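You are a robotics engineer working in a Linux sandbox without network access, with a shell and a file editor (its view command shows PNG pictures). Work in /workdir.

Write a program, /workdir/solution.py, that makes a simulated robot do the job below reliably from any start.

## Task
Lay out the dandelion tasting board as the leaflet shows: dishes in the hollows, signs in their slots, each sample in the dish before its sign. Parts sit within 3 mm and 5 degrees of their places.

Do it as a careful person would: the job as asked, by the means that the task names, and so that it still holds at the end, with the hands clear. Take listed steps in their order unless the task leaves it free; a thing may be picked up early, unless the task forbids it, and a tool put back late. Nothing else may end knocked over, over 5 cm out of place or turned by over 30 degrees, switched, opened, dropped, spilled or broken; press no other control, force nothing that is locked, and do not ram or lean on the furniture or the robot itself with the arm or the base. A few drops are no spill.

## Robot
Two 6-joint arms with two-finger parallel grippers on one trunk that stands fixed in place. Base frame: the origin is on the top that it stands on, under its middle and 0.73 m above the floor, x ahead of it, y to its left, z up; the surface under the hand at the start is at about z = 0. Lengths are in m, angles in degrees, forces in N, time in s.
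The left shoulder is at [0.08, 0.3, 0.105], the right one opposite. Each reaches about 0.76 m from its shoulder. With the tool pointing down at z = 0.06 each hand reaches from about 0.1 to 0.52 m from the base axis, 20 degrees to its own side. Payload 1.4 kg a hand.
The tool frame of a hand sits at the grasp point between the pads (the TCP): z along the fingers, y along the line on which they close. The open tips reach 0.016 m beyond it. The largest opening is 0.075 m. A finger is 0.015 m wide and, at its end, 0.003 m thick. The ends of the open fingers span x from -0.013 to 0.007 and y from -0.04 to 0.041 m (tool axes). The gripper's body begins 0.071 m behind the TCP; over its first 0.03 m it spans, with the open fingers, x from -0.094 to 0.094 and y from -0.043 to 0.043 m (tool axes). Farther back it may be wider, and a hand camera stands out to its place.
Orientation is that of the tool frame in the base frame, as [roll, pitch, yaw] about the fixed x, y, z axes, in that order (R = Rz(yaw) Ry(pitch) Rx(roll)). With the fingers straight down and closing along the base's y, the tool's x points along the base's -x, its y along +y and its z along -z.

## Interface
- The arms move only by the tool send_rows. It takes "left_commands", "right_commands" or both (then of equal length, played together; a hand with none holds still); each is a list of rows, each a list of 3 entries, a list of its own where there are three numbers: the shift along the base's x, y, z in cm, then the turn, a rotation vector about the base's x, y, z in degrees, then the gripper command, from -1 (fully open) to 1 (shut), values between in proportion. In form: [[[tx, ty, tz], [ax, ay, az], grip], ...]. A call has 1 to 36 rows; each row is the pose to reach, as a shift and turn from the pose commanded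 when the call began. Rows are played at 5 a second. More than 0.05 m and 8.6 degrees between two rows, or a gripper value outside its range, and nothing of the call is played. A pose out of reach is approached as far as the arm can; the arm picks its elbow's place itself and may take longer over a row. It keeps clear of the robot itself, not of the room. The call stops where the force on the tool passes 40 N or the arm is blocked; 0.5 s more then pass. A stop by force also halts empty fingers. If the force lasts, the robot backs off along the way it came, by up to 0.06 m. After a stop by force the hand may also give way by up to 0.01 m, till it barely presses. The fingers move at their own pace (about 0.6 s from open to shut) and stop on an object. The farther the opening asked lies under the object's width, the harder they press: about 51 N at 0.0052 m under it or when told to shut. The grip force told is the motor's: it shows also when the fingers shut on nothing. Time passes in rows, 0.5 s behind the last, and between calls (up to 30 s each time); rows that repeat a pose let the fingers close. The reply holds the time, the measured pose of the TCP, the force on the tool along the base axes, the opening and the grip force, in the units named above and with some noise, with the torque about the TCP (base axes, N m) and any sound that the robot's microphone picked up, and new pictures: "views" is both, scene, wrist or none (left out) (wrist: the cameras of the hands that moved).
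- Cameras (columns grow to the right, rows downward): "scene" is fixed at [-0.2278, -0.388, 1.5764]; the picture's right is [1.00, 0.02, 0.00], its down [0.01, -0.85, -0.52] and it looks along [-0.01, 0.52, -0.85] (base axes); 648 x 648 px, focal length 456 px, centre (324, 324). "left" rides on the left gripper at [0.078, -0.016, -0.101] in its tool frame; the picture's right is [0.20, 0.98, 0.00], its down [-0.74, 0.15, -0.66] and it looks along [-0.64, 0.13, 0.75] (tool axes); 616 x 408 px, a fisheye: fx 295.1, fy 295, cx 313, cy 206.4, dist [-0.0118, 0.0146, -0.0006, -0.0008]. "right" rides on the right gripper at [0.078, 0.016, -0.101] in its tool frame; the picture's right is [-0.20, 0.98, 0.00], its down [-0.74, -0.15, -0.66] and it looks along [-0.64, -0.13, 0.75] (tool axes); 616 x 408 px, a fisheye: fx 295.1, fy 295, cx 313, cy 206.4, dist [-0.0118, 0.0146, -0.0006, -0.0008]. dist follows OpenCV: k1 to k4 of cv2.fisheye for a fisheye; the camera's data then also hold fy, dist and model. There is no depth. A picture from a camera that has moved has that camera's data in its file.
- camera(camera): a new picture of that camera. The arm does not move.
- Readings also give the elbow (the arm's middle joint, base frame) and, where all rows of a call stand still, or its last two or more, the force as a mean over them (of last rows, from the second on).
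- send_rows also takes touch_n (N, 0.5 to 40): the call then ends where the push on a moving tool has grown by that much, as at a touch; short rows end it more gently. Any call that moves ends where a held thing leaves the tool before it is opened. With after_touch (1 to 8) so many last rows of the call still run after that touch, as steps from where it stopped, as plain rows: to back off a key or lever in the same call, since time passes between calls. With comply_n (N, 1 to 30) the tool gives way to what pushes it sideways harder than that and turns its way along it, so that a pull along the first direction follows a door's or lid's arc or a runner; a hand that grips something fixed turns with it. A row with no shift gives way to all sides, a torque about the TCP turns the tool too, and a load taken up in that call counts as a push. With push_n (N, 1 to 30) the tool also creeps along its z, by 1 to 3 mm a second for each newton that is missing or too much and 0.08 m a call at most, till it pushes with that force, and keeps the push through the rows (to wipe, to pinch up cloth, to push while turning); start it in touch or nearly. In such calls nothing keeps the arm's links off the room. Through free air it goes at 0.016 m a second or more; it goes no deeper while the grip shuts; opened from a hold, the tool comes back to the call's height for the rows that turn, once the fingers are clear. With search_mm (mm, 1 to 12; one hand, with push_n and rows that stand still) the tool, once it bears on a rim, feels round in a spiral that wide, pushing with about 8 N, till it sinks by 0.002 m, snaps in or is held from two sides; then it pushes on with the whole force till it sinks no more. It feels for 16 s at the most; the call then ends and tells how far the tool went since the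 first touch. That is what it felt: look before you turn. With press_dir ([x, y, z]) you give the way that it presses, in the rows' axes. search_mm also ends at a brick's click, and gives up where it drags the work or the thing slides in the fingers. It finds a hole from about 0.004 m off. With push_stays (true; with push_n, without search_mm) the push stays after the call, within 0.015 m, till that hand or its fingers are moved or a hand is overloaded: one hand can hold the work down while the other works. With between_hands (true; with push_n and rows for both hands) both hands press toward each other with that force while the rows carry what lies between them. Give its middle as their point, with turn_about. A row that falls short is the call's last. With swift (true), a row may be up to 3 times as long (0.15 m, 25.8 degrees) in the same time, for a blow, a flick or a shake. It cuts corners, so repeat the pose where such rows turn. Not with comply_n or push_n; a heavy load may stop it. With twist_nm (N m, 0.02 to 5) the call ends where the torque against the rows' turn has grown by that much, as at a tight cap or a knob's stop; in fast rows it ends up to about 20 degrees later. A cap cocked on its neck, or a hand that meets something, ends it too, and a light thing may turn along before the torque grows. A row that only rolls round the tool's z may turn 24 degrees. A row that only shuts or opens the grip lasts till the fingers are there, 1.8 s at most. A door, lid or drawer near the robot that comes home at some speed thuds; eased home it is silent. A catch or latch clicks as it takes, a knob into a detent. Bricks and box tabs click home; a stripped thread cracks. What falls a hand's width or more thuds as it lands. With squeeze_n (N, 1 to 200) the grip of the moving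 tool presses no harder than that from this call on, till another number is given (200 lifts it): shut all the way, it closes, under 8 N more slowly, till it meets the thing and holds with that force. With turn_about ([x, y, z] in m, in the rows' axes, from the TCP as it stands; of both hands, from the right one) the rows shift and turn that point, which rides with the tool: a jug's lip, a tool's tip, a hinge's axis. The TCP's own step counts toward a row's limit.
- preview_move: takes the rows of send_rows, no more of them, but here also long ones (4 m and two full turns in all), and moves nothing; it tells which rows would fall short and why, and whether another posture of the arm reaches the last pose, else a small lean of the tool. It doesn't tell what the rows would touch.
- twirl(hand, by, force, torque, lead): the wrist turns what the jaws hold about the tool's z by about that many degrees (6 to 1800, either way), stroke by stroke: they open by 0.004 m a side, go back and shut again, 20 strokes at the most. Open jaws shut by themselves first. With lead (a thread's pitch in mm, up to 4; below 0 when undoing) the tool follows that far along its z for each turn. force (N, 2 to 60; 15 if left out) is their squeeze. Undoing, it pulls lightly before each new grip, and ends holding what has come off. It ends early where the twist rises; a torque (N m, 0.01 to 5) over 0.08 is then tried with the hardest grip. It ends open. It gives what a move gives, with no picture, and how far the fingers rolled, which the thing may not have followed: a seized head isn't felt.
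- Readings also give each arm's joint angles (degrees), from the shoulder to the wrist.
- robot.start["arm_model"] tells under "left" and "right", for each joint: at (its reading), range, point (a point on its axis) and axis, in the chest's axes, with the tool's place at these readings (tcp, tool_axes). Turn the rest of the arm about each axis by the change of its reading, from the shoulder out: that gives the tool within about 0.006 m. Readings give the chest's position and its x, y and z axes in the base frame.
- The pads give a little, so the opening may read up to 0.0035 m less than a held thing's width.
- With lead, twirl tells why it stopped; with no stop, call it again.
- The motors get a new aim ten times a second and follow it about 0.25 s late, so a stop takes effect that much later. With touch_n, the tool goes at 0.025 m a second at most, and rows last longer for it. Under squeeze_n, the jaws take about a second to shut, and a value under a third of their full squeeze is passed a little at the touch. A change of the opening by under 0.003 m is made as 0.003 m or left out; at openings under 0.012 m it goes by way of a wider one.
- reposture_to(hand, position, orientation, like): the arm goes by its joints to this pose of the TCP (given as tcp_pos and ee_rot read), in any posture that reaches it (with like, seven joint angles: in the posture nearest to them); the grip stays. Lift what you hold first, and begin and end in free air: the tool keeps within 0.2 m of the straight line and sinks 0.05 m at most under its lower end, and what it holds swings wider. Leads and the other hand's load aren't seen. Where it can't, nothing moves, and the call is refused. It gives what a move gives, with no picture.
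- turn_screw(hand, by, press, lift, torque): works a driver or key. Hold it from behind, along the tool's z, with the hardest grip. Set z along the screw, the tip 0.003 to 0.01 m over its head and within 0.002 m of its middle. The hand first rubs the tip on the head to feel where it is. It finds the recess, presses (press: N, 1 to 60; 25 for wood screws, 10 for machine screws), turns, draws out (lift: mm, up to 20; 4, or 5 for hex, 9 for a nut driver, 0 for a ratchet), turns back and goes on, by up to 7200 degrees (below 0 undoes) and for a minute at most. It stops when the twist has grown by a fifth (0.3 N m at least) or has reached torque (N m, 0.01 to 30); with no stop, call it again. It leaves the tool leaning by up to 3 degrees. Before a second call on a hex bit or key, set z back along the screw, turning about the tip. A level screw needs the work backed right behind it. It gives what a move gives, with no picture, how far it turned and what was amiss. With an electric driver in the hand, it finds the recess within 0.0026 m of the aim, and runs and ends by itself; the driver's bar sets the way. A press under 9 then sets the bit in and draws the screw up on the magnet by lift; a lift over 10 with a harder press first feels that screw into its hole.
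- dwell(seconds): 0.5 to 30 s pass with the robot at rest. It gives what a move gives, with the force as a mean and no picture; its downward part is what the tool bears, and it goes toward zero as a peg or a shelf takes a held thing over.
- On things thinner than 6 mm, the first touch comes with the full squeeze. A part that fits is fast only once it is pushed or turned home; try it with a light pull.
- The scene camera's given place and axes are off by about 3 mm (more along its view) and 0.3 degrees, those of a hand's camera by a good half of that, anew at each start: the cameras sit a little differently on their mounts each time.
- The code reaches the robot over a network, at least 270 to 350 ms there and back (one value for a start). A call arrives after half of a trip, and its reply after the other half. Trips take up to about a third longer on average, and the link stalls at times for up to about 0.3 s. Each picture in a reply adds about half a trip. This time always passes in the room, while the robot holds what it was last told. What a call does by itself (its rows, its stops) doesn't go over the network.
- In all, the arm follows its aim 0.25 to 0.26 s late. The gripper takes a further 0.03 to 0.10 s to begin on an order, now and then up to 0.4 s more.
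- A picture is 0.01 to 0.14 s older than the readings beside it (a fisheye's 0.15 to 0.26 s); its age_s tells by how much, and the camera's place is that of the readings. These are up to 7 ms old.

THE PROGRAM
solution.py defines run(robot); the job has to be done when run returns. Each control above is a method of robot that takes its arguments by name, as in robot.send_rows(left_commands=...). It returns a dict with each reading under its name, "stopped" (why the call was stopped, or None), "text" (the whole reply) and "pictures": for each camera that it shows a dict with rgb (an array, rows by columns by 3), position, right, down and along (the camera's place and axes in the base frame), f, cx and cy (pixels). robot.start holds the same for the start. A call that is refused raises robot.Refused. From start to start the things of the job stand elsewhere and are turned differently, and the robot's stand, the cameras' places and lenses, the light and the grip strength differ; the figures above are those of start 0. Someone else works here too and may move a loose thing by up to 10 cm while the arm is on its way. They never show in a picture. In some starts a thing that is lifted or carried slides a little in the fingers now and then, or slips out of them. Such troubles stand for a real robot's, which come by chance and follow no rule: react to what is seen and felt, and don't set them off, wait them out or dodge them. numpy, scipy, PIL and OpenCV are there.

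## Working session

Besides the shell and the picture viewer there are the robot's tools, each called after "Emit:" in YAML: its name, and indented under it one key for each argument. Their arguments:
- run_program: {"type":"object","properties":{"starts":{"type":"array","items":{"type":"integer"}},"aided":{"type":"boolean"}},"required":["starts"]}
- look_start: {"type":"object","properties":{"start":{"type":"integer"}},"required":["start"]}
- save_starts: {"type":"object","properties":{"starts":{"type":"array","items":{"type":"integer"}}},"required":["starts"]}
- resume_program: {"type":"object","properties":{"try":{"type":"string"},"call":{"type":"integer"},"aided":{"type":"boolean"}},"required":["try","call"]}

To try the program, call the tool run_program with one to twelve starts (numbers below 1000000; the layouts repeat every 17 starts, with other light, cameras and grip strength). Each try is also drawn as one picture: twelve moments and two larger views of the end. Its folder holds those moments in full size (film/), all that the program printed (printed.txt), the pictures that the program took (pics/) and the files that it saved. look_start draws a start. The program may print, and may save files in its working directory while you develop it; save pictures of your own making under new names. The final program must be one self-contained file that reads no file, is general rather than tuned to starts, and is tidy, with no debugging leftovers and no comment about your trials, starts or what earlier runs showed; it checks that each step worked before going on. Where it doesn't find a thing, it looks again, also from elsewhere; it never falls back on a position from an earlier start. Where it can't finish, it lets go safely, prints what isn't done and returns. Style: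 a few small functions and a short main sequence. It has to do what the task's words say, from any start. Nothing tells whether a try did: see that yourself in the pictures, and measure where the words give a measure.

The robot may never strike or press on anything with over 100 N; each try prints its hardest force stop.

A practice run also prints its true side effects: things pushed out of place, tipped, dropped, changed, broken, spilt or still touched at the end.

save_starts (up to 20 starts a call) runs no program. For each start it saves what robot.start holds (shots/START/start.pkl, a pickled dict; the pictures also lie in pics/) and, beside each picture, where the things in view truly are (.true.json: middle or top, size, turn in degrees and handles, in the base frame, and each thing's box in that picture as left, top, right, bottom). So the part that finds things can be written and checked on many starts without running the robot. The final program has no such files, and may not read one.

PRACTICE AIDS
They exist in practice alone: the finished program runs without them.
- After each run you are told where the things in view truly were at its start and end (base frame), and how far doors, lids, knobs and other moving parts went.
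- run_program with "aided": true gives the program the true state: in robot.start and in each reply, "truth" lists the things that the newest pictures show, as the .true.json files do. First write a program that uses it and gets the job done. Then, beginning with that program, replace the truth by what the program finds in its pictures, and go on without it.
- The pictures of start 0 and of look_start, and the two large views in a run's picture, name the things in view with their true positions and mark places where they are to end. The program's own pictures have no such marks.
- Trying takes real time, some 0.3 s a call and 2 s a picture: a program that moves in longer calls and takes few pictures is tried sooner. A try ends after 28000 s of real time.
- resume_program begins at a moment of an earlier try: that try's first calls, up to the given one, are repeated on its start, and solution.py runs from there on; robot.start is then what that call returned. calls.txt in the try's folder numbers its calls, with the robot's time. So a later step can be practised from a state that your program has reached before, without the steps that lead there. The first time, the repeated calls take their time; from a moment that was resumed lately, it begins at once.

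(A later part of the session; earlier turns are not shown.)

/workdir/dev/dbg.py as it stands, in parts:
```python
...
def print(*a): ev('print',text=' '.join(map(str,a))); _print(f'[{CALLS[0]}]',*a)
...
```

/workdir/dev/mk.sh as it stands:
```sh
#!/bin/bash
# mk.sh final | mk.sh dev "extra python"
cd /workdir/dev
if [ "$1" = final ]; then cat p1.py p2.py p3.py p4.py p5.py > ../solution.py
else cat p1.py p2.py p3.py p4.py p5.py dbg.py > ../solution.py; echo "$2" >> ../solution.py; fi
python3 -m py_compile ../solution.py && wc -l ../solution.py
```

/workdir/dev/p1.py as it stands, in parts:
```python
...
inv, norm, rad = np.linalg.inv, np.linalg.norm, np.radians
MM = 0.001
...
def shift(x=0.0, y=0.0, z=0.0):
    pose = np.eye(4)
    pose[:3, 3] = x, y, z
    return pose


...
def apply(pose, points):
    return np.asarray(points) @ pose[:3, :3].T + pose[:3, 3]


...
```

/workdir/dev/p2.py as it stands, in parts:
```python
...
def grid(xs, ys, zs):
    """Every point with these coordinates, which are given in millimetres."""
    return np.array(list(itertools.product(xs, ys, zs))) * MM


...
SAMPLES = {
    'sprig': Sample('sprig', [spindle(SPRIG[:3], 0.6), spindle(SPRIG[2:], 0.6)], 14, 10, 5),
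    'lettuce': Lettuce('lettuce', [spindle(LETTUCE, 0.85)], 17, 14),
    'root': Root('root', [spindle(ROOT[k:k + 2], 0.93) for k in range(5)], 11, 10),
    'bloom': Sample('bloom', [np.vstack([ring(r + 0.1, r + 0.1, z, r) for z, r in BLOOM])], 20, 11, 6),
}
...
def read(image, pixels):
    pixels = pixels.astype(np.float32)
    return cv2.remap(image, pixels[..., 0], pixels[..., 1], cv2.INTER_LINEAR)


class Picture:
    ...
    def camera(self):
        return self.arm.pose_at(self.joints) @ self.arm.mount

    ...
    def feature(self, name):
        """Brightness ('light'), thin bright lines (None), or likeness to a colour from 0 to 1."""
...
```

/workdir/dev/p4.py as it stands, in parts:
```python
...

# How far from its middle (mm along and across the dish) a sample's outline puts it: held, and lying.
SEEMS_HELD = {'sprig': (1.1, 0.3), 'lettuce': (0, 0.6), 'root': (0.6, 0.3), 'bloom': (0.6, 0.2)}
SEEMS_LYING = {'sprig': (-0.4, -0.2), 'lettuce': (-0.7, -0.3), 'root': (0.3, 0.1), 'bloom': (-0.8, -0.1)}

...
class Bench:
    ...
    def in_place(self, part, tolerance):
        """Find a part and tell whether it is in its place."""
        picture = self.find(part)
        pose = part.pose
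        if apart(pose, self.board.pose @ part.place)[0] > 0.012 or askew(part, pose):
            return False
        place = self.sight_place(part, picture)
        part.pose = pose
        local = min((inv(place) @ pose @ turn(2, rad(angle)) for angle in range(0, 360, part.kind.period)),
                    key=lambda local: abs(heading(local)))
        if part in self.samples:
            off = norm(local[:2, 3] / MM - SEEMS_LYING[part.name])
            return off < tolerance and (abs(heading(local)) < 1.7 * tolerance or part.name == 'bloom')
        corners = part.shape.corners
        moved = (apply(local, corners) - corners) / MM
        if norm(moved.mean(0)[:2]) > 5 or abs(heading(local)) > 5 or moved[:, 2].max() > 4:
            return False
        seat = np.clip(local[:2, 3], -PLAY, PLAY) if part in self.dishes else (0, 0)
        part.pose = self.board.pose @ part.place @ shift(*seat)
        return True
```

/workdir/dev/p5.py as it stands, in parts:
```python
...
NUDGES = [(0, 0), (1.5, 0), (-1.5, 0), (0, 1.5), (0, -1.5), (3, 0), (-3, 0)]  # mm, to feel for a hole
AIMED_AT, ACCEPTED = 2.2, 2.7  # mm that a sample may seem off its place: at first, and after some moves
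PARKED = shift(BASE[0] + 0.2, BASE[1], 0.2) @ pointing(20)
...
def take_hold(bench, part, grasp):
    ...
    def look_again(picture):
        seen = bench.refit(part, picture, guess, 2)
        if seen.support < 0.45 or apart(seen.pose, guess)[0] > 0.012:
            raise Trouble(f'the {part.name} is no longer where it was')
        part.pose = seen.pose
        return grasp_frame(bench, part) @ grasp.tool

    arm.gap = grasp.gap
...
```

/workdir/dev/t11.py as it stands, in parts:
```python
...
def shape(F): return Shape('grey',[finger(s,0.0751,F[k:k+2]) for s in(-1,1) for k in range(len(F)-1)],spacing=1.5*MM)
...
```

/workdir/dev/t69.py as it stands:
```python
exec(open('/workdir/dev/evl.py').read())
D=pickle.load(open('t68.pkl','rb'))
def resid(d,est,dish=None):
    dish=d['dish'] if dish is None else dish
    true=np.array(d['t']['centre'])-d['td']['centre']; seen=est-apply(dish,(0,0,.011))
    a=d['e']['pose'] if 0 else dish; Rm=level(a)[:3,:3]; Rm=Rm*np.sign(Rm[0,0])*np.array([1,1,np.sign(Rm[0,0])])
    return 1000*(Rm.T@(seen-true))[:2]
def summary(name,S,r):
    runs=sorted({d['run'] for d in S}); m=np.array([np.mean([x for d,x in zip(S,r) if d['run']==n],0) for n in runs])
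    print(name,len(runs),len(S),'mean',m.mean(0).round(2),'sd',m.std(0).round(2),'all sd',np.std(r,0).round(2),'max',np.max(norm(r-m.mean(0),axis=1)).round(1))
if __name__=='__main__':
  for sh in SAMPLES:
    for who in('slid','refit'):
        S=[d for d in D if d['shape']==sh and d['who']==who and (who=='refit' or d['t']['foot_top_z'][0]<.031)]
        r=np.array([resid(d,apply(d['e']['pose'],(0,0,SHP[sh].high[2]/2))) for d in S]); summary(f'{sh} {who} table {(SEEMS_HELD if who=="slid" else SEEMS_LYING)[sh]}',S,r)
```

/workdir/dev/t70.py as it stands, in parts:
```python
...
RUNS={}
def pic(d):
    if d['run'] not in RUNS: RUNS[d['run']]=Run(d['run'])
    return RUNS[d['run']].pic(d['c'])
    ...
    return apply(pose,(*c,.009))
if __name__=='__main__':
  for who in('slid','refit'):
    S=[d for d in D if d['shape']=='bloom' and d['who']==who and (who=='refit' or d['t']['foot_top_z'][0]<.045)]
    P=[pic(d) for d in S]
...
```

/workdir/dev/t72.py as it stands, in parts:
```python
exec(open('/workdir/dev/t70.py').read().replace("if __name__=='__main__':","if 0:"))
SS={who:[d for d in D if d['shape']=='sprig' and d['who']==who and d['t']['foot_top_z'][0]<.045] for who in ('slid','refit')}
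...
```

View /tmp/s206.png

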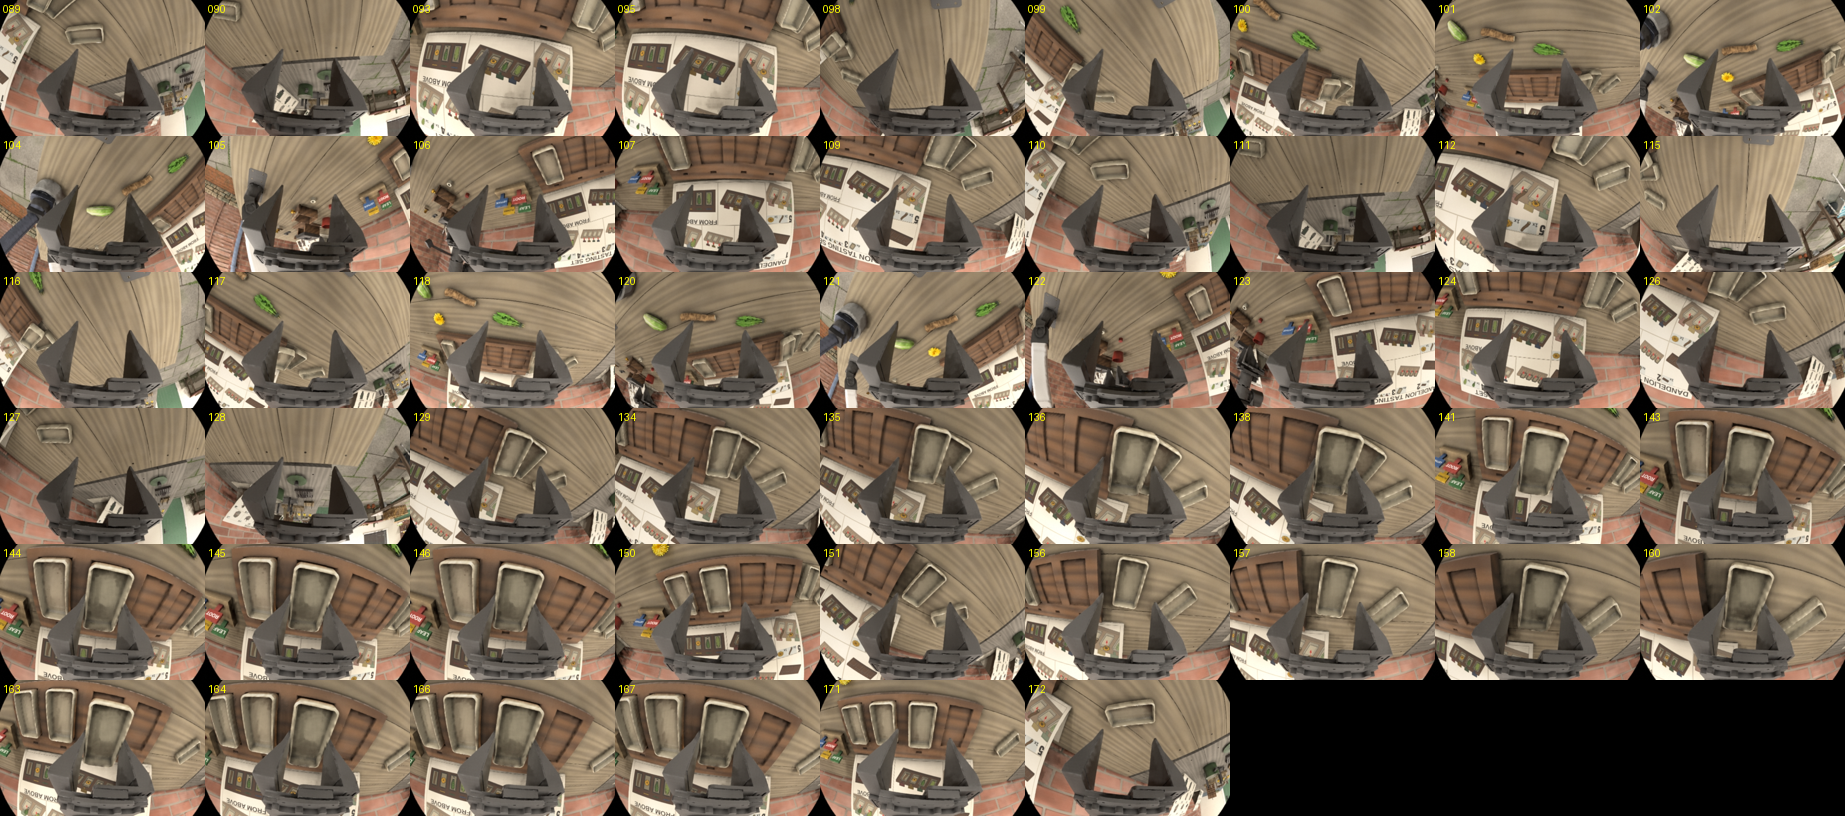

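View /tmp/s205.png

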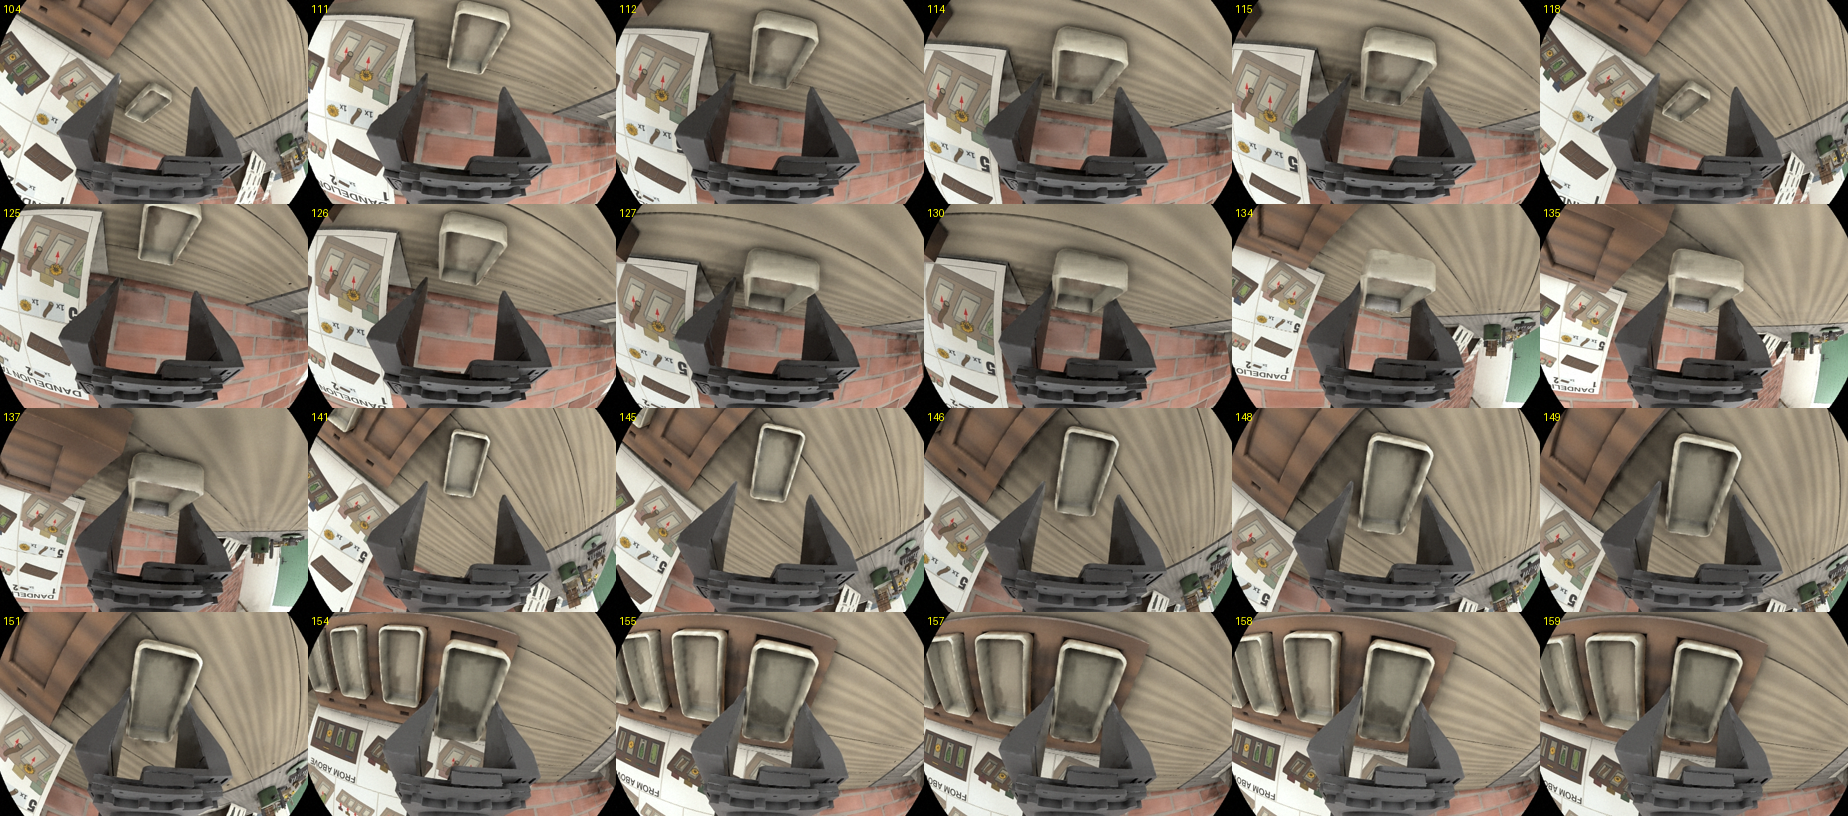

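```bash
cd /workdir/dev; python3 - <<'E'
s=open('p2.py').read()
s+='''

def centred(picture, shape, pose):
    """The pose of a ragged round shape, moved to the middle of where its colour shows brightly."""
    points = grid(range(-26, 27), range(-26, 27), [13])
    points = points[norm(points[:, :2], axis=1) < 26 * MM]
    pixels = picture.pixels(apply(inv(picture.camera()) @ pose, points))[None]
    light, colour = (read(picture.feature(name), pixels)[0] for name in ('light', shape.colour))
    return pose @ shift(*np.average(points[:, :2], 0, colour * (light > np.percentile(light, 75) - 0.7) + 1e-9))
'''
open('p2.py','w').write(s)
s=open('p5.py').read()
old='''    part.pose = seen.pose
    return inv(tool) @ seen.pose
'''
new='''    part.pose = centred(picture, part.shape, seen.pose) if part.name == 'bloom' else seen.pose
    return inv(tool) @ part.pose
'''
assert old in s
open('p5.py','w').write(s.replace(old,new))
E
cat > t73.py <<'E'
exec(open('/workdir/dev/t70.py').read().replace("if __name__=='__main__':","if 0:"))
S=[d for d in D if d['shape']=='bloom' and d['who']=='slid']
for lo,hi in ((0,.031),(.031,.05),(.05,.2)):
    T=[d for d in S if lo<=d['t']['foot_top_z'][0]<hi]
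    if not T: continue
    summary(f'outline {lo}',T,np.array([resid(d,apply(d['e']['pose'],(0,0,.009))) for d in T]))
    summary(f'centred {lo}',T,np.array([resid(d,apply(centred(pic(d),SHP['bloom'],d['e']['pose']),(0,0,.009))) for d in T]))
# release shift: last low held truth vs the next lying truth
for sh in SAMPLES:
    out=[]
    for n in sorted({d['run'] for d in D}):
        L=sorted((d for d in D if d['run']==n and d['shape']==sh),key=lambda d:d['c'])
        for a,b in zip(L,L[1:]):
            if a['who']=='slid' and b['who']=='refit' and a['t']['foot_top_z'][0]<.031:
                f=lambda d:1000*(np.array(d['t']['centre'])-d['td']['centre'])[:2]
                out.append(np.r_[f(a),f(b)-f(a)])
    out=np.array(out); print(sh,len(out),'held rel dish',out[:,:2].mean(0).round(2),out[:,:2].std(0).round(2),'release shift',out[:,2:].mean(0).round(2),out[:,2:].std(0).round(2))
# all held views, also away from the dish: how far the centroid moves the fit
mv=[]
for n in sorted({d['run'] for d in D}):
    R=RUNS.get(n) or Run(n); done=set()
    for e in R.ev:
        if e['kind']=='fit' and e['shape']=='bloom' and e['who']=='slid' and e['pic'] not in done and e['support']>.65:
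            done.add(e['pic']); q=centred(R.pic(e['pic']),SHP['bloom'],e['pose']); mv.append((1000*norm((q-e['pose'])[:3,3]),n,e['pic']))
mv.sort(); print(len(mv),[round(m[0],1) for m in mv[::15]],mv[-4:])
E
python3 t73.py
```

```text
outline 0 25 40 mean [ 0.47 -0.01] sd [0.9  0.48] all sd [0.93 0.63] max 2.0
centred 0 25 40 mean [ 0.4  -0.13] sd [0.5  0.45] all sd [0.51 0.55] max 1.8
outline 0.031 25 33 mean [0.44 0.  ] sd [0.93 0.6 ] all sd [0.95 0.59] max 1.9
centred 0.031 25 33 mean [0.48 0.14] sd [0.37 0.57] all sd [0.39 0.6 ] max 1.6
outline 0.05 25 51 mean [ 0.61 -0.05] sd [0.91 0.61] all sd [0.95 0.65] max 2.2
centred 0.05 25 51 mean [0.67 0.14] sd [0.49 0.55] all sd [0.56 0.59] max 1.6
sprig 28 held rel dish [ 0.   -0.11] [1.36 0.82] release shift [-0.14 -0.04] [0.52 0.33]
lettuce 23 held rel dish [-0.52 -0.3 ] [0.65 0.55] release shift [ 0.39 -0.09] [0.87 0.41]
root 24 held rel dish [ 0.04 -0.21] [0.68 0.58] release shift [-0.04  0.  ] [0.2  0.29]
bloom 26 held rel dish [ 0.15 -0.04] [1.06 0.81] release shift [-0.08 -0.15] [0.47 0.6 ]
131 [np.float64(0.3), np.float64(0.7), np.float64(0.8), np.float64(0.9), np.float64(1.0), np.float64(1.1), np.float64(1.2), np.float64(1.3), np.float64(1.4)] [(np.float64(1.6665229644643897), '023_start158', 407), (np.float64(1.7225353422556933), '026_start196', 430), (np.float64(1.7505624262028037), '021_start136', 381), (np.float64(1.7947142830231955), '021_start136', 382)]
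```

```bash
cd /workdir/dev; cat > t74.py <<'E'
exec(open('/workdir/dev/t70.py').read().replace("if __name__=='__main__':","if 0:"))
def cen(p,pose,col,z,drop,half=20,x0=-46,x1=50,power=1):
    pts=grid(range(x0,x1),range(-half,half+1),[z]); px=p.pixels(apply(inv(p.camera())@pose,pts))[None]
    l,m=(read(p.feature(n),px)[0] for n in('light',col))
    w=m**power*(l>np.percentile(l[m>.7],75)-drop)+1e-9
    c=np.average(pts[:,:2],0,w); return apply(pose,(c[0],0,.009))
for who in ('slid','refit'):
    S=[d for d in D if d['shape']=='sprig' and d['who']==who and d['t']['foot_top_z'][0]<.05]
    P=[pic(d) for d in S]
    r0=np.array([resid(d,apply(d['e']['pose'],(0,0,.009))) for d in S]); summary(who+' outline',S,r0)
    for z,drop,half,pw in ((11,9,20,1),(11,9,20,3),(11,.7,20,1),(11,.7,20,3),(11,1.1,20,3),(11,.4,20,3),(11,9,14,3),(11,9,6,3)):
        r=np.array([resid(d,cen(p,d['e']['pose'],'sprig',z,drop,half,power=pw)) for d,p in zip(S,P)]); summary(f'{who} centroid {z} {drop} {half} {pw}',S,r); summary('      mixed',S,(r+r0)/2)
E
python3 t74.py
```

```text
slid outline 25 97 mean [0.88 0.12] sd [0.76 0.34] all sd [1.02 0.44] max 3.2
slid centroid 11 9 20 1 25 97 mean [11.33  0.13] sd [0.81 0.34] all sd [1.01 0.45] max 2.3
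      mixed 25 97 mean [6.11 0.13] sd [0.72 0.34] all sd [0.93 0.45] max 2.4
slid centroid 11 9 20 3 25 97 mean [12.11  0.13] sd [1.03 0.34] all sd [1.15 0.45] max 3.0
      mixed 25 97 mean [6.5  0.13] sd [0.79 0.34] all sd [0.95 0.45] max 2.3
slid centroid 11 0.7 20 1 25 97 mean [10.99  0.13] sd [1.55 0.34] all sd [1.83 0.45] max 4.9
      mixed 25 97 mean [5.94 0.13] sd [0.87 0.34] all sd [1.05 0.44] max 2.2
slid centroid 11 0.7 20 3 25 97 mean [12.09  0.13] sd [1.7  0.34] all sd [1.93 0.45] max 4.9
      mixed 25 97 mean [6.48 0.13] sd [0.95 0.34] all sd [1.09 0.44] max 2.4
slid centroid 11 1.1 20 3 25 97 mean [12.14  0.13] sd [1.1  0.34] all sd [1.21 0.45] max 3.2
      mixed 25 97 mean [6.51 0.13] sd [0.81 0.34] all sd [0.96 0.45] max 2.3
slid centroid 11 0.4 20 3 25 97 mean [7.04 0.13] sd [2.41 0.34] all sd [2.42 0.44] max 6.2
      mixed 25 97 mean [3.96 0.13] sd [1.2  0.34] all sd [1.21 0.44] max 2.8
slid centroid 11 9 14 3 25 97 mean [12.1   0.13] sd [1.03 0.34] all sd [1.16 0.45] max 3.0
      mixed 25 97 mean [6.49 0.13] sd [0.79 0.34] all sd [0.95 0.45] max 2.3
slid centroid 11 9 6 3 25 97 mean [11.8   0.13] sd [1.06 0.34] all sd [1.16 0.45] max 3.1
      mixed 25 97 mean [6.34 0.13] sd [0.74 0.34] all sd [0.86 0.45] max 2.0
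refit outline 25 56 mean [-0.47 -0.22] sd [0.6  0.37] all sd [0.64 0.38] max 1.6
refit centroid 11 9 20 1 25 56 mean [10.66 -0.19] sd [0.61 0.47] all sd [0.61 0.51] max 1.5
      mixed 25 56 mean [ 5.1 -0.2] sd [0.57 0.4 ] all sd [0.58 0.41] max 1.6
refit centroid 11 9 20 3 25 56 mean [11.97 -0.18] sd [0.65 0.49] all sd [0.7  0.54] max 1.5
      mixed 25 56 mean [ 5.75 -0.2 ] sd [0.59 0.41] all sd [0.61 0.42] max 1.6
refit centroid 11 0.7 20 1 25 56 mean [11.57 -0.18] sd [0.73 0.48] all sd [0.76 0.53] max 2.2
      mixed 25 56 mean [ 5.55 -0.2 ] sd [0.65 0.41] all sd [0.66 0.42] max 1.7
refit centroid 11 0.7 20 3 25 56 mean [12.95 -0.18] sd [0.81 0.51] all sd [0.86 0.56] max 2.3
      mixed 25 56 mean [ 6.24 -0.2 ] sd [0.68 0.42] all sd [0.7  0.43] max 1.7
refit centroid 11 1.1 20 3 25 56 mean [12.15 -0.18] sd [0.73 0.49] all sd [0.78 0.54] max 2.0
      mixed 25 56 mean [ 5.84 -0.2 ] sd [0.64 0.41] all sd [0.66 0.43] max 1.6
refit centroid 11 0.4 20 3 25 56 mean [13.78 -0.17] sd [0.78 0.52] all sd [0.86 0.57] max 2.2
      mixed 25 56 mean [ 6.66 -0.19] sd [0.65 0.42] all sd [0.69 0.44] max 1.7
refit centroid 11 9 14 3 25 56 mean [11.99 -0.18] sd [0.65 0.49] all sd [0.69 0.54] max 1.5
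      mixed 25 56 mean [ 5.76 -0.2 ] sd [0.58 0.41] all sd [0.61 0.42] max 1.6
refit centroid 11 9 6 3 25 56 mean [11.08 -0.18] sd [0.67 0.48] all sd [0.75 0.52] max 1.7
      mixed 25 56 mean [ 5.31 -0.2 ] sd [0.59 0.41] all sd [0.63 0.42] max 1.7
```

```bash
cd /workdir/dev; python3 - <<'E'
s=open('p4.py').read()
for old,new in (("SEEMS_HELD = {'sprig': (1.1, 0.3), 'lettuce': (0, 0.6), 'root': (0.6, 0.3), 'bloom': (0.6, 0.2)}","SEEMS_HELD = {'sprig': (0.9, 0.3), 'lettuce': (0.4, 0.5), 'root': (0.3, 0.1), 'bloom': (0.4, 0)}"),
 ("'lettuce': (-0.7, -0.3), 'root': (0.3, 0.1), 'bloom': (-0.8, -0.1)}","'lettuce': (-0.8, -0.3), 'root': (0.1, 0.2), 'bloom': (-0.8, -0.3)}"),
 ("a sample's outline puts it: held, and lying.","a sample seems to the camera: held, and lying."),
 ("< 1.7 * tolerance","< 1.8 * tolerance")):
    assert old in s, old; s=s.replace(old,new)
open('p4.py','w').write(s)
s=open('p5.py').read(); s=s.replace("AIMED_AT, ACCEPTED = 2.2, 2.7","AIMED_AT, ACCEPTED = 2.0, 2.7"); open('p5.py','w').write(s)
E
mkdir -p old27; cp p?.py old27/; ./mk.sh final; awk 'length>120{print FILENAME": "FNR": "length}' ../solution.py; diff <(cat old26/p{1..5}.py) ../solution.py; md5sum ../solution.py
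```

```text
1441 ../solution.py
649a650,658
> def centred(picture, shape, pose):
>     """The pose of a ragged round shape, moved to the middle of where its colour shows brightly."""
>     points = grid(range(-26, 27), range(-26, 27), [13])
>     points = points[norm(points[:, :2], axis=1) < 26 * MM]
>     pixels = picture.pixels(apply(inv(picture.camera()) @ pose, points))[None]
>     light, colour = (read(picture.feature(name), pixels)[0] for name in ('light', shape.colour))
>     return pose @ shift(*np.average(points[:, :2], 0, colour * (light > np.percentile(light, 75) - 0.7) + 1e-9))
> 
> 
875,877c884,886
< # How far from its middle (mm along and across the dish) a sample's outline puts it: held, and lying.
< SEEMS_HELD = {'sprig': (1.1, 0.3), 'lettuce': (0, 0.6), 'root': (0.6, 0.3), 'bloom': (0.6, 0.2)}
< SEEMS_LYING = {'sprig': (-0.4, -0.2), 'lettuce': (-0.7, -0.3), 'root': (0.3, 0.1), 'bloom': (-0.8, -0.1)}
---
> # How far from its middle (mm along and across the dish) a sample seems to the camera: held, and lying.
> SEEMS_HELD = {'sprig': (0.9, 0.3), 'lettuce': (0.4, 0.5), 'root': (0.3, 0.1), 'bloom': (0.4, 0)}
> SEEMS_LYING = {'sprig': (-0.4, -0.2), 'lettuce': (-0.8, -0.3), 'root': (0.1, 0.2), 'bloom': (-0.8, -0.3)}
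1155c1164
<             return off < tolerance and (abs(heading(local)) < 1.7 * tolerance or part.name == 'bloom')
---
>             return off < tolerance and (abs(heading(local)) < 1.8 * tolerance or part.name == 'bloom')
1168c1177
< AIMED_AT, ACCEPTED = 2.2, 2.7  # mm that a sample may seem off its place: at first, and after some moves
---
> AIMED_AT, ACCEPTED = 2.0, 2.7  # mm that a sample may seem off its place: at first, and after some moves
1237,1238c1246,1247
<     part.pose = seen.pose
<     return inv(tool) @ seen.pose
---
>     part.pose = centred(picture, part.shape, seen.pose) if part.name == 'bloom' else seen.pose
>     return inv(tool) @ part.pose
d0fdba3569b8f622d67db5fc4a7b8bec  ../solution.py
```

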